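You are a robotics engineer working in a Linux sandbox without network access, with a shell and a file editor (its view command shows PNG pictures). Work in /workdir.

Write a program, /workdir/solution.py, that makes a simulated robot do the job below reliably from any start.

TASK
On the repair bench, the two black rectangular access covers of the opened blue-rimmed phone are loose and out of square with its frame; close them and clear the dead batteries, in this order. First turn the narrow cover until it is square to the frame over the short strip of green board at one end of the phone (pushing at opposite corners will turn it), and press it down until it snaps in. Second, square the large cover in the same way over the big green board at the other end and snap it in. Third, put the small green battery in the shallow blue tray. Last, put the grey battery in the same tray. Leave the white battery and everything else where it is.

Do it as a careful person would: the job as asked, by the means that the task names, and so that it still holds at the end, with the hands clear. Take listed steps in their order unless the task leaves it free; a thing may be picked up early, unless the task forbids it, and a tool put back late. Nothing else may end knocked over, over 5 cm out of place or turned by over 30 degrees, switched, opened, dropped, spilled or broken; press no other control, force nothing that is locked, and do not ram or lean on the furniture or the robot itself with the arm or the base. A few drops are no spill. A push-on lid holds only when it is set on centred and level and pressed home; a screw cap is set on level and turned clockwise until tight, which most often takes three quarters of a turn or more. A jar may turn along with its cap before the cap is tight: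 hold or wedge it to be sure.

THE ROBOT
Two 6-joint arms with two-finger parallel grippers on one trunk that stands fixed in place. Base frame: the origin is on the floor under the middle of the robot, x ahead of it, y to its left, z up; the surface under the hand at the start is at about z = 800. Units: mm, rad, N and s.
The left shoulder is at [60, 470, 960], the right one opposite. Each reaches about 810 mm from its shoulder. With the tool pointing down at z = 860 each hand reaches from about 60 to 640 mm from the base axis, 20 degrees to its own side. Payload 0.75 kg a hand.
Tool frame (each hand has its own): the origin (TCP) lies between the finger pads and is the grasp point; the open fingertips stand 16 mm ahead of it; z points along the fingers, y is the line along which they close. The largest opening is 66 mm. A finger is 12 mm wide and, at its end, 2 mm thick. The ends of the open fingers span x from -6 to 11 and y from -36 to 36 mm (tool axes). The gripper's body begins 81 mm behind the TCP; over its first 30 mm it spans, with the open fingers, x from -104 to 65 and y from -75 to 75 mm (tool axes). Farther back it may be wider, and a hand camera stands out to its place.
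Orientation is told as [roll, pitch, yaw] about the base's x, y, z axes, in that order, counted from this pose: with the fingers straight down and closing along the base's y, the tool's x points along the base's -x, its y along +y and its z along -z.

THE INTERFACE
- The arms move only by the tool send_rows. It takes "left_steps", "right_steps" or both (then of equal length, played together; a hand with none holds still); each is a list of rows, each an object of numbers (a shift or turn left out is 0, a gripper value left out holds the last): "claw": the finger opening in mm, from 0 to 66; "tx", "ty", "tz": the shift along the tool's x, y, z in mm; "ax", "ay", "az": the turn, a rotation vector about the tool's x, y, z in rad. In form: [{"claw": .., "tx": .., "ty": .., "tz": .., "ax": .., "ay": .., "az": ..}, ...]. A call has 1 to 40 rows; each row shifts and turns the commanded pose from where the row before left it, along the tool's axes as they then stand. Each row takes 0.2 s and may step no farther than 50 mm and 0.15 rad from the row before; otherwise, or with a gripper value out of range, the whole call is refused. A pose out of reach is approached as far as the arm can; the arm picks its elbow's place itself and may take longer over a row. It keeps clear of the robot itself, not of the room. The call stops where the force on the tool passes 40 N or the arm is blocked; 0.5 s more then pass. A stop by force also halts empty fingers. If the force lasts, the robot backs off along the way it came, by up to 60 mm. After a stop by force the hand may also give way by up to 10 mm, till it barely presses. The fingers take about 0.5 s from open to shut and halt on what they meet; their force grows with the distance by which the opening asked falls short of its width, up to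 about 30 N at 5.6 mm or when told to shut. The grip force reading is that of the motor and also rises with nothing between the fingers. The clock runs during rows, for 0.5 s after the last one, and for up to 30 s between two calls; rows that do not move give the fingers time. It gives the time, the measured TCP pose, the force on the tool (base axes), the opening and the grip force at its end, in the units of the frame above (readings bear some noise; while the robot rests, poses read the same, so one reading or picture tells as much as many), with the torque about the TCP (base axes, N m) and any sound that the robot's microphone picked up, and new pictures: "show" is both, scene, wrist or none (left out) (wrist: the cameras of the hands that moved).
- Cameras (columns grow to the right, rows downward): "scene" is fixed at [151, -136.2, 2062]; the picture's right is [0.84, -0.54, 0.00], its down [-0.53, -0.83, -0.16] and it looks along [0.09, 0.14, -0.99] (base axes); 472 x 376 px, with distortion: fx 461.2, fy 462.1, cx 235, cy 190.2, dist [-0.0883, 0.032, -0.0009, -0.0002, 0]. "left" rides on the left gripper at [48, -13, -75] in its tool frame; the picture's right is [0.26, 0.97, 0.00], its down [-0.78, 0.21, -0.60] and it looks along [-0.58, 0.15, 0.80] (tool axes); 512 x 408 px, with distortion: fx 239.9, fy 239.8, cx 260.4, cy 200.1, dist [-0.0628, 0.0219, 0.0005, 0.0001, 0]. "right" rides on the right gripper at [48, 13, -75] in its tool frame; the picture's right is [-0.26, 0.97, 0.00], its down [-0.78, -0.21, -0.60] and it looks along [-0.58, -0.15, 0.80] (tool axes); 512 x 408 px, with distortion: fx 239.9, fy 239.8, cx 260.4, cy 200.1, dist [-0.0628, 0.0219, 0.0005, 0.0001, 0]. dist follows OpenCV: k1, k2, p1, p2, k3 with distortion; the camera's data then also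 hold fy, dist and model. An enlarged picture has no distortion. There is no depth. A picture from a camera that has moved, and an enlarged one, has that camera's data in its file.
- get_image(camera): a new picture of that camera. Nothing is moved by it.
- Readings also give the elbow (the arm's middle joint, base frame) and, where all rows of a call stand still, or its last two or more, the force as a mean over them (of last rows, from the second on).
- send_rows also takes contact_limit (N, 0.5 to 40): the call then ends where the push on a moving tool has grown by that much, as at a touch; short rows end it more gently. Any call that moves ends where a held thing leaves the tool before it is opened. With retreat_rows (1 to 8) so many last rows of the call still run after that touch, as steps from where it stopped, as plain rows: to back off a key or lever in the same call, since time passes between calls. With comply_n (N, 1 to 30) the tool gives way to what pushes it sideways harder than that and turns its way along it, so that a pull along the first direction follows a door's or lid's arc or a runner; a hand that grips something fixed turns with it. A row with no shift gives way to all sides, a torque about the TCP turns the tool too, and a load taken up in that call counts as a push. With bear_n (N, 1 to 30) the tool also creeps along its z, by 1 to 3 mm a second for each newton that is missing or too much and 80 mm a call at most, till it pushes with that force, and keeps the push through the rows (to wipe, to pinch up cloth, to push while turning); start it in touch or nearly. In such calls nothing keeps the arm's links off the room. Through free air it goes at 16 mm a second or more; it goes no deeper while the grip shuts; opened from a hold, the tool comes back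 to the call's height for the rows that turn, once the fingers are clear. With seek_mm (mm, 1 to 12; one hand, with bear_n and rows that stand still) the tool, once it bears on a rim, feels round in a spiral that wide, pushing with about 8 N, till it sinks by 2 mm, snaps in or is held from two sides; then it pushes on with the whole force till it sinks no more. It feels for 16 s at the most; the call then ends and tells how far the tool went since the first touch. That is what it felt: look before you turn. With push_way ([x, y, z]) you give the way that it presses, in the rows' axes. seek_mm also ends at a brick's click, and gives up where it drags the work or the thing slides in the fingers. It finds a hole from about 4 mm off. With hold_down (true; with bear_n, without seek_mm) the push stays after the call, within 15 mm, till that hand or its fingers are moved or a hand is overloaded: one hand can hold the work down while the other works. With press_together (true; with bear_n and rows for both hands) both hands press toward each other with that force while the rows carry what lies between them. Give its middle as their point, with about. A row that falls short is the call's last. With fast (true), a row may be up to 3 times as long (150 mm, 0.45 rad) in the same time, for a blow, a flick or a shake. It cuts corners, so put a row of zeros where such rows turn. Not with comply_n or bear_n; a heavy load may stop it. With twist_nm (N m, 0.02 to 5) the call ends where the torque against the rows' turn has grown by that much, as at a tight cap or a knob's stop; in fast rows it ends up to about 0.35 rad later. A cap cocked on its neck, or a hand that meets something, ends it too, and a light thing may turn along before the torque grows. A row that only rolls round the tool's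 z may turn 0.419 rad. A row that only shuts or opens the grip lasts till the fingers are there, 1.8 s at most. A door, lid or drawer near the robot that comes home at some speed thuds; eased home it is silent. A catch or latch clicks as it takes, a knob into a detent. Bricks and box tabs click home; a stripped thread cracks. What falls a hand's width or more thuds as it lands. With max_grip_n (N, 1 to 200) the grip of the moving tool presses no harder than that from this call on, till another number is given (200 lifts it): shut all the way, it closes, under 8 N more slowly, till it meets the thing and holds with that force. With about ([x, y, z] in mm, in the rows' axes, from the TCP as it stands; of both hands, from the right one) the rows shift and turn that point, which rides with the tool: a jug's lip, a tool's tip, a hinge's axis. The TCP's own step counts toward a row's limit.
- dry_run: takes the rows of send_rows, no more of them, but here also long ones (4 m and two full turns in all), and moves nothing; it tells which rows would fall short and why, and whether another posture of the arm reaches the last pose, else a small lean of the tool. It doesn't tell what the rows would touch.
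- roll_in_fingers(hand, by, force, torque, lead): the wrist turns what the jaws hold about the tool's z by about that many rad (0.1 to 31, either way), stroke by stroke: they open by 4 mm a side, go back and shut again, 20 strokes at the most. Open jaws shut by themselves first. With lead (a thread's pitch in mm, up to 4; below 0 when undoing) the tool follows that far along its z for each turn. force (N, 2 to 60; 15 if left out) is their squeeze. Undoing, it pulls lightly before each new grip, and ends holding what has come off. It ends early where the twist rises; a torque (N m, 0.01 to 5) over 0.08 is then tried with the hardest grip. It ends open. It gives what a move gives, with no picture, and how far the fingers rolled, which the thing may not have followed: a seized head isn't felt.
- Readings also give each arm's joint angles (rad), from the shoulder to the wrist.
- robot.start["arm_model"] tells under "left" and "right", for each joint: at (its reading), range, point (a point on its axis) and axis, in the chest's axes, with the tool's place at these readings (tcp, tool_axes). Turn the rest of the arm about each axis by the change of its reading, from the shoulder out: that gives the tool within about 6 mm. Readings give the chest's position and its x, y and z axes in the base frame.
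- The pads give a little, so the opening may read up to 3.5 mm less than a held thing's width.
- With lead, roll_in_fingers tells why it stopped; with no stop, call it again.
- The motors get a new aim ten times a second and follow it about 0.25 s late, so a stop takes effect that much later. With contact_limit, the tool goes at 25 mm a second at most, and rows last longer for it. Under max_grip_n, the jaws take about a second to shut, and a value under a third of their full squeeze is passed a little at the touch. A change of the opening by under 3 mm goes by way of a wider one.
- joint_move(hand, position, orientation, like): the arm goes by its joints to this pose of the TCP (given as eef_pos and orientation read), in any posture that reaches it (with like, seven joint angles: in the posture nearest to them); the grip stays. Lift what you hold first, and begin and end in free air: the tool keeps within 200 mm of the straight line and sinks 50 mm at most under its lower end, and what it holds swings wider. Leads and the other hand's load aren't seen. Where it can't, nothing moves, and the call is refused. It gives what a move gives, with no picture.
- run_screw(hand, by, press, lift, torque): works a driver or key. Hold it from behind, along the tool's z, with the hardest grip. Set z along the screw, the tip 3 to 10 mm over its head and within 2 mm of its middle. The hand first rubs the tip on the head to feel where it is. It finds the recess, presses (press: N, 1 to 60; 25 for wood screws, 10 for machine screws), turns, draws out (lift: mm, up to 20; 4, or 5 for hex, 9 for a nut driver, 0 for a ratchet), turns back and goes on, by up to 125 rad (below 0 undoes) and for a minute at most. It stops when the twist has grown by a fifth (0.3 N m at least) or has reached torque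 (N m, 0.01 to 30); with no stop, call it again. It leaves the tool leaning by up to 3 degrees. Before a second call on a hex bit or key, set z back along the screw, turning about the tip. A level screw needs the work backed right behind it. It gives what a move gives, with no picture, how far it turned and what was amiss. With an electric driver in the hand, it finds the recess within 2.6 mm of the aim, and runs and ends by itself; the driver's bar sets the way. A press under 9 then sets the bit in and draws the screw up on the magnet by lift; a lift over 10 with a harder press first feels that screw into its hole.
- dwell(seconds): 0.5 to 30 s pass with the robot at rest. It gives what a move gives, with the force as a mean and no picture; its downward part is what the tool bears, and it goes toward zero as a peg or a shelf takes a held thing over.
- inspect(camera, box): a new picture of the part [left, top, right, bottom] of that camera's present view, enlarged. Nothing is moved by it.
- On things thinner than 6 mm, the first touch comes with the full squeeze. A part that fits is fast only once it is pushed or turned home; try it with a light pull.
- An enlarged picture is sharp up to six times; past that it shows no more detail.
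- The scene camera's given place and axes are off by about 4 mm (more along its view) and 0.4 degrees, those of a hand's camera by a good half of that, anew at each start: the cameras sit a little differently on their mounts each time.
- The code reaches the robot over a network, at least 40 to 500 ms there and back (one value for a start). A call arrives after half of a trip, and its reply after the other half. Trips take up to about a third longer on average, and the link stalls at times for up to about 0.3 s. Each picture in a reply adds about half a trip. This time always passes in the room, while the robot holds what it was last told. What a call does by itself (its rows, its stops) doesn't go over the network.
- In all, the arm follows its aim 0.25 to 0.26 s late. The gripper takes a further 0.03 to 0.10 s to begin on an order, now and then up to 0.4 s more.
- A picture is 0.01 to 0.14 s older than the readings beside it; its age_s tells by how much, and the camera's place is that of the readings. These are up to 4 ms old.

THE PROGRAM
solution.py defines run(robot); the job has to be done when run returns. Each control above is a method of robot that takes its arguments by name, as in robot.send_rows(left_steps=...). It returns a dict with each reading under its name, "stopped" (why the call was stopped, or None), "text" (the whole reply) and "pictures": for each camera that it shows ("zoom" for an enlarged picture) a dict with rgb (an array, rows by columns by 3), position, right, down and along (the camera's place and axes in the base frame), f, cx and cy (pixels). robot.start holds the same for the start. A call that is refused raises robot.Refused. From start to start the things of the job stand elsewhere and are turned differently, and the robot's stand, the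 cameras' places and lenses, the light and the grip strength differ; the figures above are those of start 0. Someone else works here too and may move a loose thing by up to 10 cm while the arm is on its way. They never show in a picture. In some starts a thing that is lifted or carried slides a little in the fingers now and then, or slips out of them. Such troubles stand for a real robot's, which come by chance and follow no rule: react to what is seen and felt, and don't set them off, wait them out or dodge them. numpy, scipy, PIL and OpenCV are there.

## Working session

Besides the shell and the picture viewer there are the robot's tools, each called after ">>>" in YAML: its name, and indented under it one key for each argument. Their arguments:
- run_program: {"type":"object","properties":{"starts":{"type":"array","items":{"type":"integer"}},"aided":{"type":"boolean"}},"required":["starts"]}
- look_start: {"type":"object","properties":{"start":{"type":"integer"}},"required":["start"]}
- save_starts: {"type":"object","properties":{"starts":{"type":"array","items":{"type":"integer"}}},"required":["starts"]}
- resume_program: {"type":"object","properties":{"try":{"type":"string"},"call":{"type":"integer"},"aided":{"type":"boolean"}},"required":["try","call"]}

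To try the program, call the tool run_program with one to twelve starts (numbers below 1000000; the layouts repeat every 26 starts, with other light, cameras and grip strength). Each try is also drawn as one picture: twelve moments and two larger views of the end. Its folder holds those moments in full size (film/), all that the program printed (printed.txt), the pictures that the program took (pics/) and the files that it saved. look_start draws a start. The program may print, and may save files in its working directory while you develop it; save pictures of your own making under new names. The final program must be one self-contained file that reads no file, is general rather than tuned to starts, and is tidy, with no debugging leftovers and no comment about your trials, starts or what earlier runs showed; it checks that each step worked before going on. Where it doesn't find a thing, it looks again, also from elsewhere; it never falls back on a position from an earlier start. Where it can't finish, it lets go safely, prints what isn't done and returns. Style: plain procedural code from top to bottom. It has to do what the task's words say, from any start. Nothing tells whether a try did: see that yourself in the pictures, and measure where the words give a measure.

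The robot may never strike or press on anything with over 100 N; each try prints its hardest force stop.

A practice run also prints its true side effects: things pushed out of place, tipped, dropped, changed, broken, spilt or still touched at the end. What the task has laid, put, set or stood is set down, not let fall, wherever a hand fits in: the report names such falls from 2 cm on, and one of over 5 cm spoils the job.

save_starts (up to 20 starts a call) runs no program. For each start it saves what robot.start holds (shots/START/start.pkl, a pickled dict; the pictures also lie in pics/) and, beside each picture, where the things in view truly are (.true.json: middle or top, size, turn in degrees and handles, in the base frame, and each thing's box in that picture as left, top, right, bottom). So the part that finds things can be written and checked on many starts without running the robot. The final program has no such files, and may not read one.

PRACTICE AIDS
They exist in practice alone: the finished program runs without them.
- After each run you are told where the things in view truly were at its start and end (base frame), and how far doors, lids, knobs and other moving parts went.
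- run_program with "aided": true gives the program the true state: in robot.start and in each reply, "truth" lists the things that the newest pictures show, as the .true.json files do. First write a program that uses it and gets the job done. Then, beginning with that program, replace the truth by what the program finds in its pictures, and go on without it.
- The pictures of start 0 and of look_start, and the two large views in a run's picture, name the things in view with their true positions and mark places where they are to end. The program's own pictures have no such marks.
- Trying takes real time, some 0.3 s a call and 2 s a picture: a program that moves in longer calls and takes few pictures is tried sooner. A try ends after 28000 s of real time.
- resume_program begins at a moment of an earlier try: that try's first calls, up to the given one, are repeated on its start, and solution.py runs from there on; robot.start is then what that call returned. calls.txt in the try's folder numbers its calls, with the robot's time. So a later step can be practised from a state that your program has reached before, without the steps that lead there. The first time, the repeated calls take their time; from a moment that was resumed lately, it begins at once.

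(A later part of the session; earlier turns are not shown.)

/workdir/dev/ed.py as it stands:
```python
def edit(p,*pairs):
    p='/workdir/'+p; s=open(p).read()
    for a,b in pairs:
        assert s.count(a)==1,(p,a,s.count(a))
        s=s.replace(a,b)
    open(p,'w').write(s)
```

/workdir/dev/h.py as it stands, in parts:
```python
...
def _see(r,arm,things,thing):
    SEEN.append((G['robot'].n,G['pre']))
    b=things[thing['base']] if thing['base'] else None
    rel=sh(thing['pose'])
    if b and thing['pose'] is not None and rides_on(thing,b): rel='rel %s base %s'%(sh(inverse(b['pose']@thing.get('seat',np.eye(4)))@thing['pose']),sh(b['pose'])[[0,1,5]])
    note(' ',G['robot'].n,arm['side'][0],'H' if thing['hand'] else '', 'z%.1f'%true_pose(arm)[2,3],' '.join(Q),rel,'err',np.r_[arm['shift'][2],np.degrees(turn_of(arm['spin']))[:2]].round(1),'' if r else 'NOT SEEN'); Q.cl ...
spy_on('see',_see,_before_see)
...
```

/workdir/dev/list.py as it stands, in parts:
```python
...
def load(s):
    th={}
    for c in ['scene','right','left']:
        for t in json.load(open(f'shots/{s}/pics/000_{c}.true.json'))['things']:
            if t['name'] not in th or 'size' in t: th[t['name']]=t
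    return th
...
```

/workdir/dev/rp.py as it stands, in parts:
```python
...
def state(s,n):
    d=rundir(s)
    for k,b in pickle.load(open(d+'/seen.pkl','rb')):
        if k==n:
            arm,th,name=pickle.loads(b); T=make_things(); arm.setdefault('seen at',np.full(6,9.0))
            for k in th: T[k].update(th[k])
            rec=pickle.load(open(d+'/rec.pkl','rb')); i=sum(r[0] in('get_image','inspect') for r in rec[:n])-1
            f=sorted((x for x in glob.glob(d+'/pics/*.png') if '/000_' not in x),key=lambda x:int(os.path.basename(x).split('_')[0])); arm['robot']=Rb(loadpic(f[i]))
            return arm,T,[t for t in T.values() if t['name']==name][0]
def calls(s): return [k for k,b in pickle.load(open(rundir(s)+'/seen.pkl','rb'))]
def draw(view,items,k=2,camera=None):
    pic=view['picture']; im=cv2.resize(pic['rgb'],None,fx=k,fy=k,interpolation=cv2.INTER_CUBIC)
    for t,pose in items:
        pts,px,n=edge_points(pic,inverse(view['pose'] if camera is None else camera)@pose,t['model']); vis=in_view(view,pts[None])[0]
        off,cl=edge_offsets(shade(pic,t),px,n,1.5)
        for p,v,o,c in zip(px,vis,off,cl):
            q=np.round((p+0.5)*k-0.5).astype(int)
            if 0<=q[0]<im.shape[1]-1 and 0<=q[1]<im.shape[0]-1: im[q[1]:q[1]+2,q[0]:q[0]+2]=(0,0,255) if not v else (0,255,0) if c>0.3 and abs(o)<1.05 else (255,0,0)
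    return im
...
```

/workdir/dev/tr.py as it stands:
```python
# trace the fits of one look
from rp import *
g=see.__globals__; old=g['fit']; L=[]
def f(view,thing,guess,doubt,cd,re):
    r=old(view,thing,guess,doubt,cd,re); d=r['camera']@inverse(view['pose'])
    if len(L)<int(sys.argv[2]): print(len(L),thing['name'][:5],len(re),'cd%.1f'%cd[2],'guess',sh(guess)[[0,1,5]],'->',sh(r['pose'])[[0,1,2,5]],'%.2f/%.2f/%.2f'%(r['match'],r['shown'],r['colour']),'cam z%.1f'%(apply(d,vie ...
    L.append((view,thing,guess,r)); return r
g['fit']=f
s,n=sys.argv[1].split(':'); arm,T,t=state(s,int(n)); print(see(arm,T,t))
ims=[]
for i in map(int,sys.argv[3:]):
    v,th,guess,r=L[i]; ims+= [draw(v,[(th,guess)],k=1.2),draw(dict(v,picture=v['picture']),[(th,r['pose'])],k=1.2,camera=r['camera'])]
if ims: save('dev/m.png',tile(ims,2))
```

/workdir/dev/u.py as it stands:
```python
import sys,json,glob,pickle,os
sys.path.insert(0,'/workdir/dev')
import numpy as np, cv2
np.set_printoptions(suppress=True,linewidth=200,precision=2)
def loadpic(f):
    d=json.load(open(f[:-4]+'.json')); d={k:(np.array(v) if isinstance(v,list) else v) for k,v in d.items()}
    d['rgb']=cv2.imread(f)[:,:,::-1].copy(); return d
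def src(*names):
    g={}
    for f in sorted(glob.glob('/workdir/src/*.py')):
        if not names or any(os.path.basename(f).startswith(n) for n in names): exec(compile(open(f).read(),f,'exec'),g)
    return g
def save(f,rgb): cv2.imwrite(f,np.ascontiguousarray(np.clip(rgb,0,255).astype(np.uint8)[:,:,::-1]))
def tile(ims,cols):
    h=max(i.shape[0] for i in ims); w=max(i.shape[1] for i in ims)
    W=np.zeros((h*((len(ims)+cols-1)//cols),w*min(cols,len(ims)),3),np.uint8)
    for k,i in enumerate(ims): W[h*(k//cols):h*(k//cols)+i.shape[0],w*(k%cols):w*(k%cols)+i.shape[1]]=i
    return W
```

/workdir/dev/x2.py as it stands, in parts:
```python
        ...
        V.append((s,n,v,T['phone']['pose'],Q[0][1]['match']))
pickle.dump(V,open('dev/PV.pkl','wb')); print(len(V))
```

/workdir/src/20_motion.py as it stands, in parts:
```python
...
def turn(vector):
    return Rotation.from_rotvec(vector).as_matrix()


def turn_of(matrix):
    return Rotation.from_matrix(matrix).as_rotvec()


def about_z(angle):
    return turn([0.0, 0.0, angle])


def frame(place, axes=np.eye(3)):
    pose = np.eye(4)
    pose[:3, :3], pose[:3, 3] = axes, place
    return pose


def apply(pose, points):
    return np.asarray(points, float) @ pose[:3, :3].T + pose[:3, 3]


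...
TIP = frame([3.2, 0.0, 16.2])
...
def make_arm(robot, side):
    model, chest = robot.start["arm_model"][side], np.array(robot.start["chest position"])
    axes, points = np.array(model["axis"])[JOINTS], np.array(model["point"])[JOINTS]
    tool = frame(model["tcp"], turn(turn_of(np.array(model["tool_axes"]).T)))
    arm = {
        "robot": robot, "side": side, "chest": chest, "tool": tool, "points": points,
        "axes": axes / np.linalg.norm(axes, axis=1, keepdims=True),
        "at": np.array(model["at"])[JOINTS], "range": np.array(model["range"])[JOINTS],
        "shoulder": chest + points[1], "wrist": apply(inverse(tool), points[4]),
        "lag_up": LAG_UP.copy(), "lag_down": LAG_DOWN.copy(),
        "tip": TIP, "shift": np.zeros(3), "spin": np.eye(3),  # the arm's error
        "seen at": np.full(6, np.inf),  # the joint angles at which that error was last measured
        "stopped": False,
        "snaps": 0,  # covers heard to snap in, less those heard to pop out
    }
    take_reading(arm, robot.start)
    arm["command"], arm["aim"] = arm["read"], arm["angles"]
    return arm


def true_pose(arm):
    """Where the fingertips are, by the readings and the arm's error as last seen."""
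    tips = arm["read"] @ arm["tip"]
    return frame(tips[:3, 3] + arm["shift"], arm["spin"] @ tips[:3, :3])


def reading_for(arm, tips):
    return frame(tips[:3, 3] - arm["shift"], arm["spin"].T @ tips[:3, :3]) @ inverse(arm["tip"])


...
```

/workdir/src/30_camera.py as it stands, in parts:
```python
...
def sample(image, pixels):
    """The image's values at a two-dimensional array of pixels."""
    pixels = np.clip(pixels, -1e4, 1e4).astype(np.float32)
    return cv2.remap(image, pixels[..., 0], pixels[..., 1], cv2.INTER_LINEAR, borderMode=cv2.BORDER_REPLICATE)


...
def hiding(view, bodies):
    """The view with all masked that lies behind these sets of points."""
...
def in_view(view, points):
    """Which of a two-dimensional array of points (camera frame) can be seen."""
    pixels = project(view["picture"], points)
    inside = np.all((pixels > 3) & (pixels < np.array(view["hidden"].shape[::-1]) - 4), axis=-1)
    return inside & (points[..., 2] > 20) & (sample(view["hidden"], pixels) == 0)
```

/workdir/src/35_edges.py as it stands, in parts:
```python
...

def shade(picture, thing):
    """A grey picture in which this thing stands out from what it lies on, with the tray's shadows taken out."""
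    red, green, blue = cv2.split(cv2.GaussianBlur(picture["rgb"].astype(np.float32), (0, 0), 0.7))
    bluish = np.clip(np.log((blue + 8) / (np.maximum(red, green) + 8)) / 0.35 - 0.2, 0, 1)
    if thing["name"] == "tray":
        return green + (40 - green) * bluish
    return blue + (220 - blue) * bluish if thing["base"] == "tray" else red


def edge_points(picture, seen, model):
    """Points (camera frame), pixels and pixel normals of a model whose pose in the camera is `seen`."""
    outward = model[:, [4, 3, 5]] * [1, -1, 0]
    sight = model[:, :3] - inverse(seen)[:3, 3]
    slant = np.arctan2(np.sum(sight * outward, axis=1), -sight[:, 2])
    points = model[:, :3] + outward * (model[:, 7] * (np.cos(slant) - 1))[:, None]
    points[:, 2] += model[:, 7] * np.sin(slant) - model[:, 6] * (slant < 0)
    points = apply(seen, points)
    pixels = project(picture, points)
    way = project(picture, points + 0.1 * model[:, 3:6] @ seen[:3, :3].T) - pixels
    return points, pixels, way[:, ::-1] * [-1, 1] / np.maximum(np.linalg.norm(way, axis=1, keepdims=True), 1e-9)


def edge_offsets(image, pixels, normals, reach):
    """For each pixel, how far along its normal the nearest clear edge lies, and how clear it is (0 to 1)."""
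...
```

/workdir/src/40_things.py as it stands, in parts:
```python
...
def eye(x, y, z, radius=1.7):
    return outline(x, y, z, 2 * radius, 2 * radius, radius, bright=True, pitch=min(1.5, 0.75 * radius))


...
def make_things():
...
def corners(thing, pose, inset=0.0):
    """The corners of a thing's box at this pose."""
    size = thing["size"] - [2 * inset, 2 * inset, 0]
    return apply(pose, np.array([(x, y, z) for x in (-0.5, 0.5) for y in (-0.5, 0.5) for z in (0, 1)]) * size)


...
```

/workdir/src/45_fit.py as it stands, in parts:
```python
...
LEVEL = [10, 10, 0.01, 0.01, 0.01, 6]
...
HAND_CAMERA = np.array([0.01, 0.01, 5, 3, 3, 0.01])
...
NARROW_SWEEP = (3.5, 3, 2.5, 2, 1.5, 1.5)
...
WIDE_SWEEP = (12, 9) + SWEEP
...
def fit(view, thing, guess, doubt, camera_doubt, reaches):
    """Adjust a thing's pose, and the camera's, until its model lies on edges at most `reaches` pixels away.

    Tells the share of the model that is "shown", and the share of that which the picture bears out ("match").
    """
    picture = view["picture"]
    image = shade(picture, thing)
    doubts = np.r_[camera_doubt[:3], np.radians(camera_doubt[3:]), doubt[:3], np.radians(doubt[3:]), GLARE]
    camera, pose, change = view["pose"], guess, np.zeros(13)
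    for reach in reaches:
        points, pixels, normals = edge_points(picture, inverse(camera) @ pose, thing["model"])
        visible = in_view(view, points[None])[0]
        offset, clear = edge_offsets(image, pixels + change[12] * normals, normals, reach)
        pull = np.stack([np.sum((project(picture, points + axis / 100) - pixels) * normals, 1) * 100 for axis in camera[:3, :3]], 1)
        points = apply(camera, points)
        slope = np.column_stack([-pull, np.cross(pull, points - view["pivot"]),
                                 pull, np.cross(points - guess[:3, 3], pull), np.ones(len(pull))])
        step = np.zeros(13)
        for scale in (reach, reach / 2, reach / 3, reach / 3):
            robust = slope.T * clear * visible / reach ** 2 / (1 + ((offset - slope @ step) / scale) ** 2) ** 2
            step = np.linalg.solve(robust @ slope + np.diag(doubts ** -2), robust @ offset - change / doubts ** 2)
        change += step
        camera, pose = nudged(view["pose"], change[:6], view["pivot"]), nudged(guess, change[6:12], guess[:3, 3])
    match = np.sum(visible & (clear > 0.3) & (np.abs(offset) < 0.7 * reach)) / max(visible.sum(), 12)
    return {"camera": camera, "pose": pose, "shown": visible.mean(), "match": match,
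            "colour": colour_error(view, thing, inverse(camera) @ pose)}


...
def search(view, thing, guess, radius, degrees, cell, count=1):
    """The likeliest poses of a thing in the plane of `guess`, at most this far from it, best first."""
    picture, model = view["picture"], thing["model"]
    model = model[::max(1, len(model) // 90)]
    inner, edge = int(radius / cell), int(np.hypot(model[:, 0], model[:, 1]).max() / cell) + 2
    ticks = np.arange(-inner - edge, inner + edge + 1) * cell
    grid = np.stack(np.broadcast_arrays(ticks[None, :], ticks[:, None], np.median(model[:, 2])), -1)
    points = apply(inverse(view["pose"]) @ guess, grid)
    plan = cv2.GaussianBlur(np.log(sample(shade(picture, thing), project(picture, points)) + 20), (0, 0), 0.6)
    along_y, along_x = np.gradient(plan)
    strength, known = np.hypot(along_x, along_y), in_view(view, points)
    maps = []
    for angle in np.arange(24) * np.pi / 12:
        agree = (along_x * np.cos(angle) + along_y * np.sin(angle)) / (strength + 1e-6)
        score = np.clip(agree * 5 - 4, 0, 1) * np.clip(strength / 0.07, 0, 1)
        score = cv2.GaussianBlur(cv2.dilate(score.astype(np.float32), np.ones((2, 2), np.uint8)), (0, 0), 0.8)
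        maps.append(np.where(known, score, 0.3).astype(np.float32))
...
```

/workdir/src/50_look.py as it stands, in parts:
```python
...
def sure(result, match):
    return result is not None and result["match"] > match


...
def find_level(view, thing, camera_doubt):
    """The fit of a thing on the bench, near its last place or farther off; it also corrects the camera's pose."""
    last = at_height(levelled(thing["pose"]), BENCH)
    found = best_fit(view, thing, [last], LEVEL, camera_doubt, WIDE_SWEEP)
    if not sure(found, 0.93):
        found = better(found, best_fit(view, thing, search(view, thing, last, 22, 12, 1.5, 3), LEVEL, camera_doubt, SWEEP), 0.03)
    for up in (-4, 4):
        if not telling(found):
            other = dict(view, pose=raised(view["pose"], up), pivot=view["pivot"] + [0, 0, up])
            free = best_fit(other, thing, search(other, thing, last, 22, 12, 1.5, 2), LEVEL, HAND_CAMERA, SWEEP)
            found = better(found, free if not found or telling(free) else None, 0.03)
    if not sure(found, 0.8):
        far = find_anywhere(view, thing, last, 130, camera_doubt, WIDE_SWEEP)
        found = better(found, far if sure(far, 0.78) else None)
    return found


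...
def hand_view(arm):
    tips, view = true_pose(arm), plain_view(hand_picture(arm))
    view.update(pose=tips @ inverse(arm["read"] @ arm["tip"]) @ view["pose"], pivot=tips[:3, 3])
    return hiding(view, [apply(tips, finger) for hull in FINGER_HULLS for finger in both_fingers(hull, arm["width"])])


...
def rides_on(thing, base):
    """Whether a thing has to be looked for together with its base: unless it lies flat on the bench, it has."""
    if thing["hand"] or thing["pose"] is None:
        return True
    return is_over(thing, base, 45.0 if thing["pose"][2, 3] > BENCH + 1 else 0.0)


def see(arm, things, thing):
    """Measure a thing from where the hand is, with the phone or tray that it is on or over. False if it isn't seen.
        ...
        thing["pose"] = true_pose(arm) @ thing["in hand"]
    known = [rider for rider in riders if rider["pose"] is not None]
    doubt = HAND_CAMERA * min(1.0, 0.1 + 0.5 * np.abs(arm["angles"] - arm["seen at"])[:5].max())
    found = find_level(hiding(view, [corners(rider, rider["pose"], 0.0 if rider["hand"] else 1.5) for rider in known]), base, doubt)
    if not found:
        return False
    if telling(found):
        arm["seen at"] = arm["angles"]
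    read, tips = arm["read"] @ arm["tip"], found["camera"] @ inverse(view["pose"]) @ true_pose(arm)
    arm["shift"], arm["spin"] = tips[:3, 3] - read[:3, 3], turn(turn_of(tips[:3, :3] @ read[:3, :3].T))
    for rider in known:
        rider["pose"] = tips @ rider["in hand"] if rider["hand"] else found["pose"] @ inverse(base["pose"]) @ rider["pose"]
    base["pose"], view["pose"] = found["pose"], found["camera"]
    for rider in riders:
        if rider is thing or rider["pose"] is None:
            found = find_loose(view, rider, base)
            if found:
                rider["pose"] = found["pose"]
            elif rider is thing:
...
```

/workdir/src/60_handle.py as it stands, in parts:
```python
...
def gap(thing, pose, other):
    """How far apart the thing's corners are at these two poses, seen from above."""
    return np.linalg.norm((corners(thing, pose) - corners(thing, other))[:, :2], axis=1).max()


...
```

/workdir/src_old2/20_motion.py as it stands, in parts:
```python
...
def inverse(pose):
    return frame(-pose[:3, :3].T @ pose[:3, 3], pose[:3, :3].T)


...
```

```bash
cd /workdir && python3 - <<'E'
import sys; sys.path.insert(0,'dev')
from ed import edit
edit('src/20_motion.py',
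('''    tips = arm["read"] @ arm["tip"]
    return frame(tips[:3, 3] + arm["shift"], arm["spin"] @ tips[:3, :3])
''','''    wrist = arm["read"] @ frame(arm["wrist"])
    return frame(wrist[:3, 3] + arm["shift"], arm["spin"] @ wrist[:3, :3]) @ frame(-arm["wrist"]) @ arm["tip"]


def wrist_pose(arm, tips):
    return tips @ inverse(arm["tip"]) @ frame(arm["wrist"])
'''),
('''    return frame(tips[:3, 3] - arm["shift"], arm["spin"].T @ tips[:3, :3]) @ inverse(arm["tip"])
''','''    wrist = wrist_pose(arm, tips)
    return frame(wrist[:3, 3] - arm["shift"], arm["spin"].T @ wrist[:3, :3]) @ frame(-arm["wrist"])


def note_error(arm, tips):
    """Work out the arm's error from where the fingertips are seen to be."""
    wrist = wrist_pose(arm, tips)
    arm["shift"] = wrist[:3, 3] - apply(arm["read"], arm["wrist"])
    arm["spin"] = turn(turn_of(wrist[:3, :3] @ arm["read"][:3, :3].T))
'''),
('''"tip": TIP, "shift": np.zeros(3), "spin": np.eye(3),  # the arm's error''','''"tip": TIP, "shift": np.zeros(3), "spin": np.eye(3),  # the arm's error, at the wrist'''))
edit('src/50_look.py',
('''    read, tips = arm["read"] @ arm["tip"], found["camera"] @ inverse(view["pose"]) @ true_pose(arm)
    arm["shift"], arm["spin"] = tips[:3, 3] - read[:3, 3], turn(turn_of(tips[:3, :3] @ read[:3, :3].T))
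''','''    tips = found["camera"] @ inverse(view["pose"]) @ true_pose(arm)
    note_error(arm, tips)
'''),
('for up in (-4, 4):','for up in (-5, 5):'),
('far if sure(far, 0.78) else None','far if sure(far, 0.8) and far["shown"] > 0.55 else None'))
edit('dev/rp.py',("arm.setdefault('seen at',np.full(6,9.0))","""arm.setdefault('seen at',np.full(6,9.0))
            if int(os.path.basename(d)[:3])<=26: tp=arm['read']@arm['tip']; note_error(arm,frame(tp[:3,3]+arm['shift'],arm['spin']@tp[:3,:3]))
            pass"""))
edit('dev/h.py',("np.r_[arm['shift'][2],","np.r_[(true_pose(arm)-arm['read']@arm['tip'])[2,3],"))
E
cat > dev/x4.py <<'E'
from rp import *
g=see.__globals__; S0=g['shade']
def mk(p):
    def sh_(picture,thing):
        if thing['name']!='tray': return S0(picture,thing)
        red,green,blue=cv2.split(cv2.GaussianBlur(picture["rgb"].astype(np.float32),(0,0),0.7))
        bl=np.clip(np.log((blue+8)/(np.maximum(red,green)+8))/0.35-0.2,0,1); gg=150+(green-150)*p
        return gg+(40-gg)*bl
    return sh_
L=[]
for s in ['208','210','219','223','227','228','287','288','290','297','8','12','23']:
    for n in calls(s):
        arm,T,t=state(s,n)
        if np.abs(arm['spin']@arm['spin'].T-np.eye(3)).max()>1e-3: continue
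        if t['name']=='tray' or t['base']=='tray' and rides_on(t,T['tray']):
            v=hand_view(arm)
            if t['hand']: t['pose']=true_pose(arm)@t['in hand']
            L.append((s,n,hiding(v,[corners(T[k],T[k]['pose'],0 if T[k]['hand'] else 1.5) for k in ('green','grey') if rides_on(T[k],T['tray'])]),T['tray']))
R={}
for p in (1,0.3,0):
    g['shade']=mk(p); R[p]=[find_level(v,t,HAND_CAMERA) for s,n,v,t in L]
    m=np.array([r['match'] if r else 0 for r in R[p]]); print(p,len(m),m.mean().round(3),(m<0.9).sum(),(m==0).sum())
for i,(s,n,v,t) in enumerate(L):
    z=[R[p][i]['camera'][2,3]-v['pose'][2,3] if R[p][i] else 99 for p in R]
    if np.ptp(z)>2 or max(z)>90: print(s,n,np.round(z,1),[round(R[p][i]['match'],2) if R[p][i] else 0 for p in R])
E
python3 dev/x4.py
```

```text
1 149 0.922 27 5
0.3 149 0.949 11 4
0 149 0.948 10 4
210 199 [-3.1  2.3  2.7] [np.float64(0.89), np.float64(0.95), np.float64(0.96)]
210 212 [4.7 0.  0. ] [np.float64(0.93), np.float64(0.99), np.float64(0.98)]
210 227 [99 99 99] [0, 0, 0]
210 231 [99 99 99] [0, 0, 0]
219 117 [-1.2  1.8  1.8] [np.float64(1.0), np.float64(0.94), np.float64(0.98)]
219 121 [1.1 2.3 3.5] [np.float64(0.98), np.float64(0.94), np.float64(0.97)]
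219 133 [ 1.9 -0.2 -0.2] [np.float64(0.97), np.float64(0.99), np.float64(1.0)]
223 142 [-0.8  0.4  1.5] [np.float64(0.83), np.float64(0.76), np.float64(0.73)]
287 111 [99 99 99] [0, 0, 0]
287 123 [99 99 99] [0, 0, 0]
287 127 [99.   5.1  5.3] [0, np.float64(1.0), np.float64(0.99)]
287 133 [9.9 0.5 0.4] [np.float64(0.89), np.float64(0.68), np.float64(0.69)]
23 94 [-9.4  0.3  0.3] [np.float64(0.87), np.float64(0.88), np.float64(0.88)]
```

```bash
cd /workdir && python3 - <<'E'
import sys; sys.path.insert(0,'dev')
from ed import edit
edit('src/35_edges.py',('return green + (40 - green) * bluish','return 40 + (65 + 0.3 * green) * (1 - bluish)'))
E
dev/lg 297 | grep -v arrive | cut -c1-125 | head -75; python3 dev/rp.py 287:133 223:142
```

```text
tips right [0.5 1.1 16.6]
tips left [4.8 -0.7 15.5]
== narrow cover 0 t 0
survey 3 (any phone 0.79/1/0.08) (any tray 0.94/1/0.04) (any green 1.00/1/0.19) (any grey 1.00/1/0.05) [([482.7, -74.5, -167.
 5 r z858.7 phone 0.83/0.84/0.11 narro 1.00/0.79/0.00 large 0.97/0.99/0.00 rel [0.8 17.5 0 -34.4] base [487.3 -81.5 -170.2]
plan right [0 0 180] [-66 0] [610 621]
slide phone [-33.29 -30.28 0 ]
 7 r z857.0 phone 0.85/0.81/0.10 [487.6 -82 800 0 0 -170.2]
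 13 r z860.3 phone 0.81/0.90/0.07 [467.4 -98.6 800 0 0 -171.4]
 15 r z858.8 phone 1.00/0.64/0.08 narro 1.00/1/0.00 rel [1.3 17.7 0 -35.7] base [468.1 -101.5 -171.2]
plan right [0 0 180] [-66 0] [586 599]
slide phone [-21.97 -19.85 0 ]
 17 r z855.8 phone 0.81/0.86/0.13 [469.1 -99.3 800 0 0 -171.3]
 23 r z858.8 phone 0.82/0.93/0.12 [453.7 -110.6 800 0 0 -175.2]
 25 r z860.7 phone 0.98/0.67/0.09 narro 1.00/1/0.00 rel [1.3 17.9 0 -35.8] base [453.8 -113.8 -175.1]
plan right [0 0 180] [-66 0] [569 583]
 27 r z849.7 phone 0.99/0.79/0.11 narro 1.00/1/0.00 rel [1.3 17.7 0 -36 ] base [453.6 -113.4 -175 ]
 29 r z815.7 phone 0.98/0.67/0.08 narro 0.99/1/0.00 rel [1.4 17.5 0 -35.9] base [452.5 -113.8 -175.1]
 38 r H z825.2 phone 0.93/0.55/0.10 narro 0.98/0.96/0.00 rel [1.2 -0.8 23.1 -0.6 -0.1 0.5] base [452.8 -111.3 -175.7]
 40 r H z809.3 phone 0.90/0.47/0.10 narro 0.95/0.96/0.00 rel [-0.4 0.7 7.2 0.1 -0.3 0 ] base [452.6 -111.2 -175.8]
 47 r H z809.5 phone 0.90/0.46/0.10 narro 0.96/0.97/0.00 rel [0.6 -0.5 7.4 0 -0.1 0.3] base [452.7 -111.7 -175.8]
 54 r H z810.2 phone 0.89/0.47/0.10 narro 0.99/0.96/0.00 rel [0.4 -0.2 8.1 0.3 0 -0.2] base [452.5 -111.6 -175.8]
 59 r z856.1 phone 0.95/0.71/0.11 narro 1.00/1/0.00 rel [-0.1 0.4 0 -0.2] base [453.5 -111.3 -175.7]
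 61 r z820.5 phone 0.93/0.63/0.11 narro 0.99/1/0.00 rel [-0.2 0.3 0 -0.2] base [452.8 -111.5 -175.8]
 press 6 63
 HEARD 64 snap
 67 r z851.9 phone 0.96/0.73/0.09 narro 1.00/1/0.00 rel [0.4 0.1 0 0 ] base [453.8 -112.1 -175.8]
== large cover 67 t 137.4
 69 r z856.1 phone 0.95/0.64/0.10 large 0.98/1/0.00 rel [18.9 10.7 3.4 0 0 68 ] base [455.6 -110.7 -176.2]
plan right [0 0 0] [47.2 0 ] [493 515]
 71 r z861.0 phone 0.96/0.36/0.36 large 0.96/1/0.00 rel [18.6 10.7 3.4 0 0 68.2] base [455.4 -114.1 -176.3]
 73 r z825.2 phone 0.93/0.27/0.36 large 0.97/1/0.00 rel [18.7 10.6 3.4 0 0 68.2] base [455.5 -114.5 -176.4]
 82 r H z826.0 (any phone 0.75/0.42/0.25) phone 0.75/0.42/0.25 large 0.98/1/0.00 rel [-2.1 0.1 21.3 -0.2 0.5 0.1] base [453.9
 84 r H z815.0 (any phone -) phone 0.71/0.39/0.25 large 0.98/1/0.00 rel [-0.9 -1.6 10.4 0.3 0 0.3] base [453.6 -113.7 -176.2]
 91 r H z810.6 (any phone 0.74/0.39/0.25) phone 0.74/0.39/0.25 large 0.81/1/0.00 rel [-0 6.9 6 0 0 0.4] base [453.5 -105.7 -1
 98 r H z808.4 phone 0.97/0.48/0.25 large 0.97/1/0.00 rel [-0.5 -3.9 3.7 0.8 -0.2 -0.3] base [452.4 -109.7 -176 ]
 105 r H z808.2 phone 0.98/0.34/0.25 large 0.95/1/0.00 rel [1.6 0.6 3.5 0.2 -0.5 -0.6] base [452.7 -109.1 -175.9]
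!! SETBACK 107 the right hand was stopped: row 6 (right hand): the held thing left the tool
 recover 110
== large cover 112 t 253.9
 114 r z856.9 phone 1.00/0.73/0.12 large 0.95/1/0.00 rel [0.2 0 0 0.1] base [458.5 -109 -175.7]
plan right [0 0 0] [47.2 0 ] [516 516]
 116 r z854.3 phone 0.99/0.54/0.16 large 0.88/1/0.00 rel [0.2 -0.3 0 -0.1] base [453.1 -110.8 -175.7]
 118 r z818.5 phone 0.97/0.54/0.13 large 0.91/1/0.00 rel [0.1 -0.2 0 0 ] base [453.2 -110.4 -175.9]
 press 6 120
 HEARD 121 snap
 124 r z861.6 phone 1.00/0.62/0.15 large 0.81/1/0.00 rel [-0.2 -0.4 0 0.1] base [453.2 -111 -175.8]
== green battery 124 t 284.0
 127 l z858.4 green 1.00/1/0.06 [339.1 50 800 0 0 -102.7]
plan left [0 14.3 180 ] [38.5 -90 ] [472 541]
 129 l z845.5 green 0.99/1/0.05 [338.7 48.1 800 0 0 -103.1]
 131 l z816.0 green 0.97/1/0.06 [337.6 47.8 800 0 0 -103.4]
 137 l H z819.8 tray 0.98/0.23/0.05 green 0.88/0.85/0.05 rel [-3.4 57.3 15.8 0.5 1.8 -89.7] base [523.9 86.7 -4.4]
 139 l H z822.6 tray 1.00/0.43/0.05 green 0.97/0.86/0.04 rel [-0.7 27.3 18.5 0.4 -3.1 -88.1] base [523.2 95.9 -6.2]
 141 l H z820.8 tray 0.96/0.41/0.05 green 0.97/0.86/0.05 rel [-0.3 37.1 16.8 -0.5 0 -89.9] base [523.1 96.4 -6.1]
 148 l H z808.8 tray 0.80/0.37/0.05 green 0.98/0.86/0.05 rel [-2 39 4.7 -0.6 -0.1 -89.7] base [523.8 95.2 -6.4]
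 155 l H z808.7 tray 0.80/0.37/0.06 green 0.99/0.85/0.05 rel [-1.3 39.7 4.7 -0.4 0.2 -90 ] base [523.8 94.9 -6.4]
 160 l z851.3 tray 0.88/0.48/0.07 green 0.99/1/0.04 rel [-1.6 39.6 3.7 0 0 -90.1] base [526.8 96.1 -5.7]
== grey battery 160 t 366.1
 162 l z854.8 grey 1.00/0.93/0.05 [392.6 187.4 800 0 0 -29.4]
plan left [0 25.8 -90 ] [-22 -90] [470 537]
 164 l z841.2 grey 0.97/1/0.02 [395.8 184.6 800 0 0 -29.2]
 166 l z820.0 grey 0.99/1/0.03 [395.6 184.4 800 0 0 -29.3]
 175 l H z826.9 tray 0.98/0.60/0.08 grey 0.95/0.90/0.07 rel [0.7 -21.5 23 -0.3 -1 -89.1] base [527.1 92.2 -6.6]
 182 l H z809.0 tray 0.99/0.48/0.09 grey 0.98/0.89/0.03 rel [-0.4 -20.6 5 -0.4 0 -89.6] base [527.2 91.7 -6.7]
 184 l H z810.8 tray 1.00/0.49/0.09 grey 0.88/0.88/0.04 rel [0.1 -23.4 6.9 -0.1 -0.1 -90.2] base [527.2 91.7 -6.7]
 189 l z854.4 tray 0.90/0.81/0.07 grey 1.00/1/0.06 rel [-0.8 -22.6 3.7 0 0 -90.3] base [527.9 92.9 -6.3]
slide phone [35.17 27.77 0 ]
 192 r z864.5 phone 1.00/0.88/0.12 [456.6 -108.6 800 0 0 -175.8]
 198 r z858.9 phone 1.00/0.52/0.25 [470.8 -95.4 800 0 0 -175.3]
slide phone [21.02 14.56 0 ]
 200 r z864.2 phone 1.00/0.88/0.12 [472.4 -97.3 800 0 0 -175.3]
 206 r z859.8 phone 1.00/0.57/0.25 [473.8 -92.9 800 0 0 -175.5]
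END calls 207 t 472.8 cpu 38
287:133 True
223:142 True
```

View /workdir/dev/m.png

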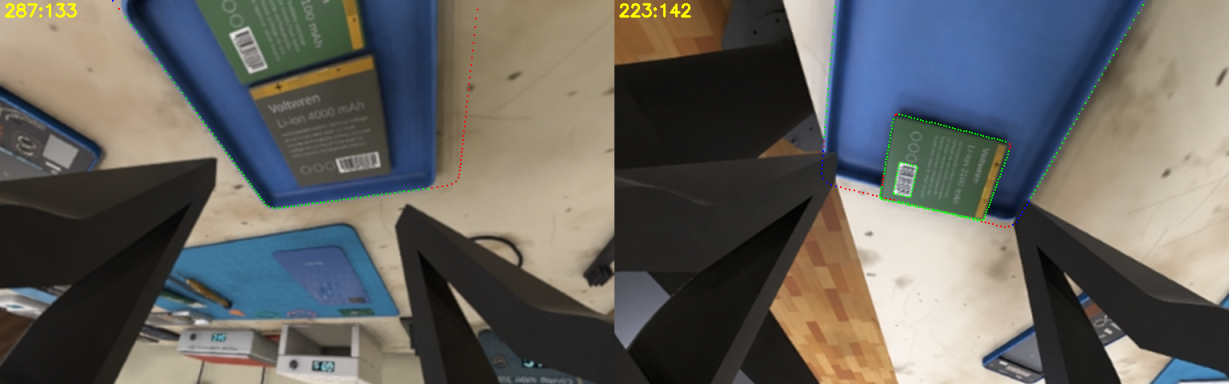

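```bash
cd /workdir && E='s/x/x/' W=220 dev/lg 297 67 105 | sed 's/(any[^)]*)//; s/rel.*err/err/'; python3 dev/rp.py 297:71 297:73 297:84 297:98
```

```text
 67 r z851.9 phone 0.96/0.73/0.09 narro 1.00/1/0.00 err [-1.4 0.1 -1.8] 
== large cover 67 t 137.4
 69 r z856.1 phone 0.95/0.64/0.10 large 0.98/1/0.00 err [-2.1 -0.1 -1.7] 
plan right [0 0 0] [47.2 0 ] [493 515]
 71 r z861.0 phone 0.96/0.36/0.36 large 0.96/1/0.00 err [-1.6 0.1 -1.8] 
 73 r z825.2 phone 0.93/0.27/0.36 large 0.97/1/0.00 err [-1.2 0.2 -1.8] 
 arrive x3 [-0.1 0.3 0.5] z808.0
 82 r H z826.0  phone 0.75/0.42/0.25 large 0.98/1/0.00 err [-1.2 0.2 -1.7] 
 arrive x1 [-0.2 0.1 0.6] z809.8
 84 r H z815.0  phone 0.71/0.39/0.25 large 0.98/1/0.00 err [3.5 0 -1.6] 
 arrive x6 [0.8 0.8 0.8] z809.8
 91 r H z810.6  phone 0.74/0.39/0.25 large 0.81/1/0.00 err [3.5 0 -1.5] 
 arrive x6 [-0.3 0.2 1.4] z809.8
 98 r H z808.4 phone 0.97/0.48/0.25 large 0.97/1/0.00 err [0.6 -0.6 -1.2] 
 arrive x6 [-1 -0.5 -1.6] z809.8
 105 r H z808.2 phone 0.98/0.34/0.25 large 0.95/1/0.00 err [0.6 -0.6 -1.3] 
!! SETBACK 107 the right hand was stopped: row 6 (right hand): the held thing left the tool
 recover 110
 arrive x1 [1.3 -0.6 2.1] z862.4
 arrive x1 [0 0.3 0.3] z864.5
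== large cover 112 t 253.9
297:71 True
297:73 True
297:84 True
297:98 True
```

View /workdir/dev/m.png

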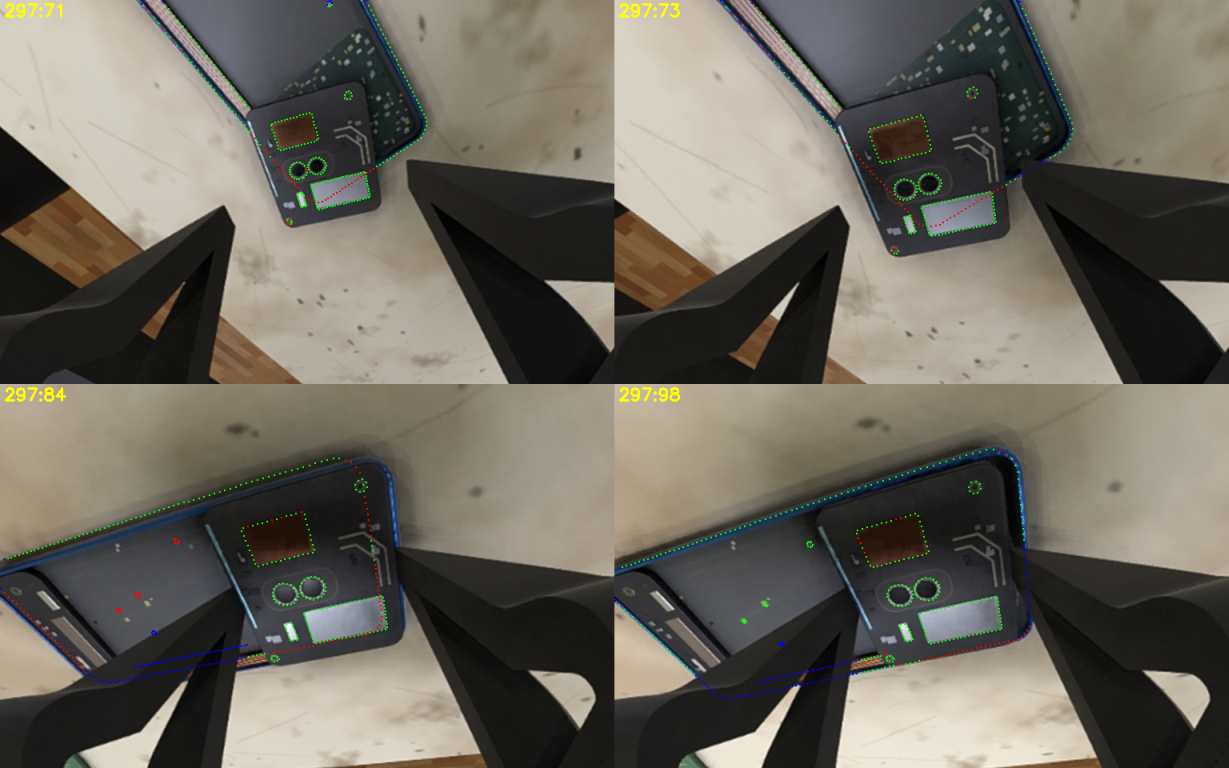

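```bash
cd /workdir && python3 dev/tr.py 297:82 6; python3 dev/tr.py 297:84 8; cat > dev/x4.py <<'E'
from rp import *
ims=[]
for n in (82,84):
    arm,T,t=state('297',n); v=hand_view(arm); im=v['picture']['rgb']; ims.append(cv2.resize(im[30:260,0:400],None,fx=1.5,fy=1.5,interpolation=cv2.INTER_CUBIC))
    r=shade(v['picture'],T['phone']); ims.append(cv2.resize(np.dstack([r*1.5]*3)[30:260,0:400].clip(0,255).astype(np.uint8),None,fx=1.5,fy=1.5,interpolation=cv2.INTER_CUBIC))
for c in (100,250):
    r0=115 if c==100 else 65
    print(im[r0:r0+28,c].T)
save('dev/m.png',tile(ims,2))
E
python3 dev/x4.py
```

```text
0 phone 9 cd1.1 guess [ 455.5 -114.5 -176.4] -> [ 451.2 -111.9  800.  -178.3] 0.46/0.30/0.25 cam z-0.0 [0.  0.1]
1 phone 7 cd1.1 guess [ 455.3 -110.1 -176.4] -> [ 453.9 -111.7  800.  -176.1] 0.75/0.42/0.25 cam z0.0 [0.  0.2]
2 phone 7 cd1.1 guess [ 457.5 -121.9 -174.9] -> [ 455.5 -121.3  800.  -175. ] 0.35/0.37/0.25 cam z-0.0 [-0. -0.]
3 phone 7 cd1.1 guess [ 456.8 -134.  -173.4] -> [ 456.5 -133.9  800.  -174.9] 0.29/0.39/0.25 cam z-0.0 [ 0. -0.]
4 phone 7 cd5.0 guess [ 457.1 -116.  -174.9] -> [ 455.4 -114.5  800.  -175. ] 0.65/0.41/0.25 cam z0.3 [ 1.  -0.1]
5 phone 7 cd5.0 guess [ 458.  -129.4 -176.4] -> [ 456.5 -129.3  800.  -174.9] 0.36/0.38/0.25 cam z0.7 [0.1 0.2]
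True
0 phone 9 cd1.0 guess [ 453.9 -111.7 -176.1] -> [ 452.6 -112.1  800.  -177.9] 0.47/0.31/0.25 cam z0.2 [0. 0.]
1 phone 7 cd1.0 guess [ 454.2 -114.7 -174.6] -> [ 454.1 -112.6  800.  -176.2] 0.67/0.39/0.25 cam z-0.0 [-0. -0.]
2 phone 7 cd1.0 guess [ 458.  -126.5 -176.1] -> [ 454.9 -124.9  800.  -176.2] 0.53/0.39/0.25 cam z-0.0 [-0. -0.]
3 phone 7 cd1.0 guess [ 456.2 -101.1 -176.1] -> [ 453.6 -105.5  800.  -176.2] 0.57/0.38/0.25 cam z-0.0 [-0. -0.]
4 phone 7 cd5.0 guess [ 455.7 -114.6 -176.1] -> [ 454.5 -113.9  800.  -176.2] 0.62/0.40/0.25 cam z2.2 [0.3 0.9]
5 phone 7 cd5.0 guess [ 456.7 -129.6 -174.6] -> [ 455.4 -127.3  800.  -176.2] 0.57/0.40/0.25 cam z2.1 [0.1 0.7]
6 phone 7 cd5.0 guess [ 455.5 -113.1 -176.1] -> [ 453.  -112.7  800.  -176.2] 0.71/0.35/0.25 cam z2.5 [0.2 1.5]
7 phone 7 cd5.0 guess [ 453.1  -99.8 -176.1] -> [ 452.5 -103.7  800.  -176.1] 0.73/0.33/0.25 cam z2.3 [0.6 0.7]
True
[[80 63 55 51 48 55 66 51 40 30 26 26 35 43 50 53 54 54 53 62 71 57 58 66 68 66 68 68]
 [75 60 52 48 46 54 69 59 54 50 50 52 57 57 56 56 55 55 53 62 72 58 59 65 67 66 67 68]
 [70 54 46 42 39 49 72 72 77 79 83 86 88 79 67 61 58 57 55 65 74 60 60 67 69 67 69 70]]
[[57 51 49 48 40 37 34 33 32 42 49 29 25 30 33 19 26 32 31 31 33 34 34 31 32 31 32 32]
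 [54 48 46 45 38 34 31 30 29 41 53 39 37 39 37 19 25 32 30 31 33 34 33 31 31 31 31 32]
 [44 38 36 37 31 28 25 25 25 39 55 48 50 50 42 20 24 31 30 30 32 33 33 31 32 32 32 32]]
```

View /workdir/dev/m.png

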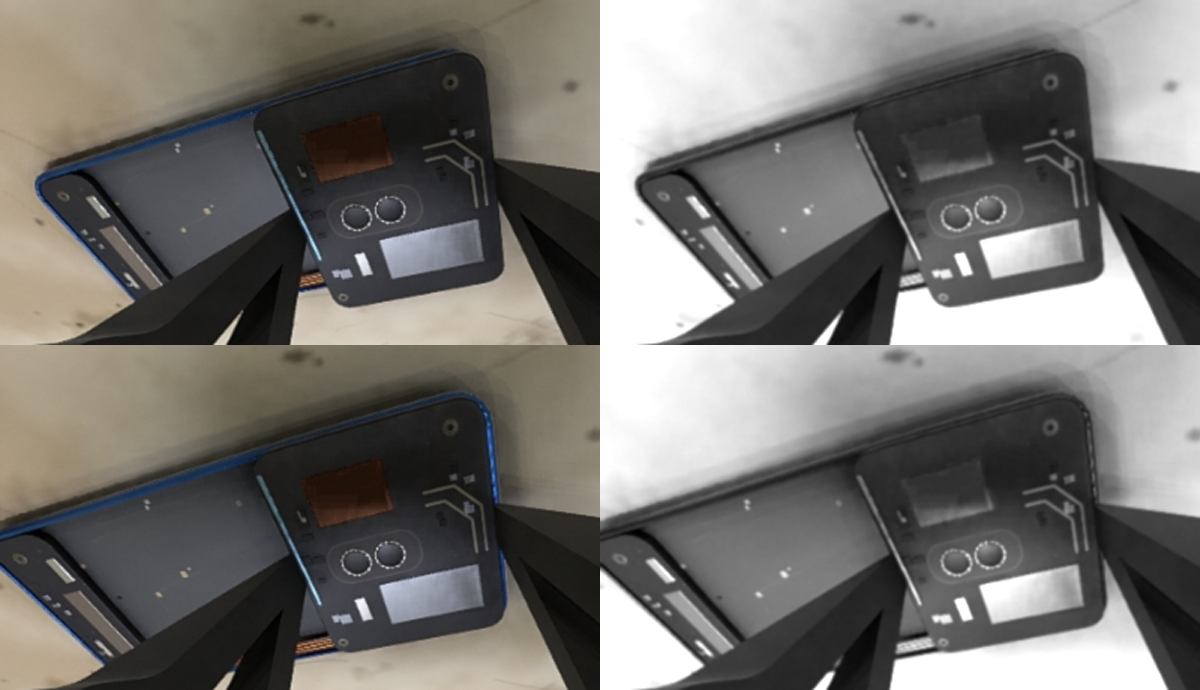

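```bash
cd /workdir && cp -r src src_old3 && python3 - <<'E'
import sys; sys.path.insert(0,'dev')
from ed import edit
s=open('src/35_edges.py').read(); a=s.index('def shade('); b=s.index('def edge_points')
s=s[:a]+'''def shades(picture, thing):
    """Two grey pictures: one that shows a thing's outline with the shadows taken out, and one for the marks on it."""
    red, green, blue = cv2.split(cv2.GaussianBlur(picture["rgb"].astype(np.float32), (0, 0), 0.7))
    bluish = np.clip(np.log((blue + 8) / (np.maximum(red, green) + 8)) / 0.35 - 0.2, 0, 1)
    if thing["name"] == "phone":
        return PH(red, green, blue, bluish), red
    if thing["name"] == "tray":
        return 40 + (65 + 0.3 * green) * (1 - bluish), red
    return blue + (220 - blue) * bluish if thing["base"] == "tray" else red, red


def PH(red, green, blue, bluish):
    return 40 + (65 + 0.3 * green) * (1 - bluish)


'''+s[b:]
open('src/35_edges.py','w').write(s)
edit('src/45_fit.py',('''    image = shade(picture, thing)
''','''    images, walled = shades(picture, thing), thing["model"][:, 6] > 0
'''),('''        offset, clear = edge_offsets(image, pixels + change[12] * normals, normals, reach)
''','''        offset, clear = np.where(walled, *(edge_offsets(image, pixels + change[12] * normals, normals, reach) for image in images))
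'''),('sample(shade(picture, thing), project','sample(shades(picture, thing)[0], project'))
edit('dev/rp.py',("off,cl=edge_offsets(shade(pic,t),px,n,1.5)","off,cl=np.where(t['model'][:,6]>0,*(edge_offsets(i,px,n,1.5) for i in shades(pic,t)))"))
E
cat > dev/x6.py <<'E'
# rim edge offsets in several cue pictures, against the pose fitted in red
from rp import *
import warnings; warnings.simplefilter('ignore')
g=see.__globals__
V=pickle.load(open('dev/PV.pkl','rb')); T=make_things(); ph=T['phone']; M=ph['model']; W=M[:,6]>0
def bl(r,g_,b,lo,hi): return np.clip((np.log((b+8)/(np.maximum(r,g_)+8))-lo)/(hi-lo),0,1)
def br(r,b,lo,hi): return np.clip((np.log((b+8)/(r+8))-lo)/(hi-lo),0,1)
C={'red':lambda r,g_,b,k:r,'tray':lambda r,g_,b,k:40+(65+0.3*g_)*(1-k),'mul':lambda r,g_,b,k:(r+30)*(1-0.8*k),
 'br':lambda r,g_,b,k:40+(65+0.3*r)*(1-br(r,b,-0.05,0.5)),'br2':lambda r,g_,b,k:40+(65+0.3*r)*(1-br(r,b,-0.15,0.3)),'lin':lambda r,g_,b,k:np.maximum(100+r-b,0),
 'br3':lambda r,g_,b,k:20+(50+0.5*r)*(1-br(r,b,-0.1,0.7))}
R={k:[] for k in C}
for s,n,v,P,m in V:
    if m<0.9: continue
    g['PH']=C['red']; r=fit(v,ph,P,LEVEL,HAND_CAMERA,NARROW_SWEEP); seen=inverse(r['camera'])@r['pose']
    pts,px,nn=edge_points(v['picture'],seen,M); vis=in_view(v,pts[None])[0]&W
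    out=M[:,[4,3,5]]*[1,-1,0]; far=np.sum((M[:,:3]-inverse(seen)[:3,3])*out,1)>0
    for k in C:
        g['PH']=C[k]; off,cl=edge_offsets(shades(v['picture'],ph)[0],px,nn,3)
        ok=vis&(cl>.3); R[k].append([np.median(off[ok&far]),np.median(off[ok&~far]),np.mean(np.abs(off[vis&far]-np.median(off[ok&far]))<1),np.mean(np.abs(off[vis&~far]-np.median(off[ok&~far]))<1)])
for k in C: a=np.array(R[k]); print(k,len(a),'mean',np.nanmean(a,0),'std',np.nanstd(a,0))
E
python3 dev/x6.py
```

```text
red 150 mean [ 0.03 -0.01  0.98  0.99] std [0.1  0.19 0.04 0.03]
tray 150 mean [-0.28 -0.57  0.98  1.  ] std [0.3  0.28 0.05 0.02]
mul 150 mean [ 0.03 -0.25  0.99  1.  ] std [0.25 0.21 0.03 0.02]
br 150 mean [0.28 0.06 0.98 1.  ] std [0.35 0.33 0.06 0.02]
br2 150 mean [0.77 0.55 0.98 1.  ] std [0.39 0.37 0.05 0.01]
lin 150 mean [ 0.68 -0.41  0.94  0.98] std [0.4  0.41 0.1  0.07]
br3 150 mean [ 0.23 -0.09  0.99  1.  ] std [0.31 0.25 0.04 0.02]
```

```bash
cd /workdir && cat > dev/x7.py <<'E'
from rp import *
g=see.__globals__
def br(r,b,lo,hi): return np.clip((np.log((b+8)/(r+8))-lo)/(hi-lo),0,1)
C={'red':lambda r,g_,b,k:r,'tray':lambda r,g_,b,k:40+(65+0.3*g_)*(1-k),'mul':lambda r,g_,b,k:(r+30)*(1-0.8*k),
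 'br3':lambda r,g_,b,k:20+(50+0.5*r)*(1-br(r,b,-0.1,0.7)),'br4':lambda r,g_,b,k:20+(80+0.2*r)*(1-br(r,b,-0.05,0.7))}
L=[]
for s in ['208','210','219','223','227','287','288','290','297','104','106']:
    for n in calls(s):
        arm,T,t=state(s,n)
        if np.abs(arm['spin']@arm['spin'].T-np.eye(3)).max()>1e-3: continue
        if 'seat' in t and t['hand'] and not (s=='227' and n>200):
            v=hand_view(arm); t['pose']=true_pose(arm)@t['in hand']
            L.append((s,n,hiding(v,[corners(T[k],T[k]['pose'],0 if T[k]['hand'] else 1.5) for k in ('narrow','large')]),T['phone']))
R={}
for k in C:
    g['PH']=C[k]; rng=np.random.default_rng(0); R[k]=[]; conv=[]
    for s,n,v,t in L:
        r=find_level(v,t,HAND_CAMERA*0.25); R[k].append(r)
        if r:
            for _ in range(3):
                q=fit(v,t,r['pose']@frame(np.r_[rng.normal(0,2,2),0],about_z(rng.normal(0,0.02))),LEVEL,HAND_CAMERA*0.25,WIDE_SWEEP); conv.append(gap(t,q['pose'],r['pose'])<0.7)
    m=np.array([r['match'] if r else 0 for r in R[k]]); print(k,len(m),m.mean().round(3),(m<0.85).sum(),(m==0).sum(),'converges',np.mean(conv).round(2))
for i,(s,n,v,t) in enumerate(L):
    m=[R[k][i]['match'] if R[k][i] else 0 for k in R]
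    if min(m)<0.8: print(s,n,np.round(m,2))
E
time python3 dev/x7.py
```

```text
red 84 0.836 16 9 converges 0.84
tray 84 0.841 17 9 converges 0.92
mul 84 0.863 12 8 converges 0.88
br3 84 0.885 11 6 converges 0.86
br4 84 0.85 13 9 converges 0.91
297 82 [0.75 0.98 1.   1.   1.  ]
297 84 [0.73 0.89 0.91 0.9  0.89]
297 91 [0.74 0.99 0.74 1.   1.  ]
104 89 [0.89 0.79 0.93 0.96 0.92]
104 91 [0.89 0.72 0.88 0.95 0.94]
104 94 [0.85 0.79 0.95 0.95 0.94]
104 101 [0.86 0.77 0.92 0.96 0.92]
106 15 [0 0 0 0 0]
106 116 [0.   0.   0.   0.83 0.  ]
106 127 [0 0 0 0 0]
106 132 [0.99 0.   0.99 0.82 0.  ]
106 134 [0 0 0 0 0]
106 138 [0.99 0.   0.98 0.99 0.  ]
106 140 [0 0 0 0 0]
106 146 [0.   0.81 0.81 0.76 0.82]
106 148 [0 0 0 0 0]
106 150 [0 0 0 0 0]
106 190 [0.   0.76 0.   0.86 0.73]
real	4m14.281s
user	4m9.780s
sys	0m3.675s
```

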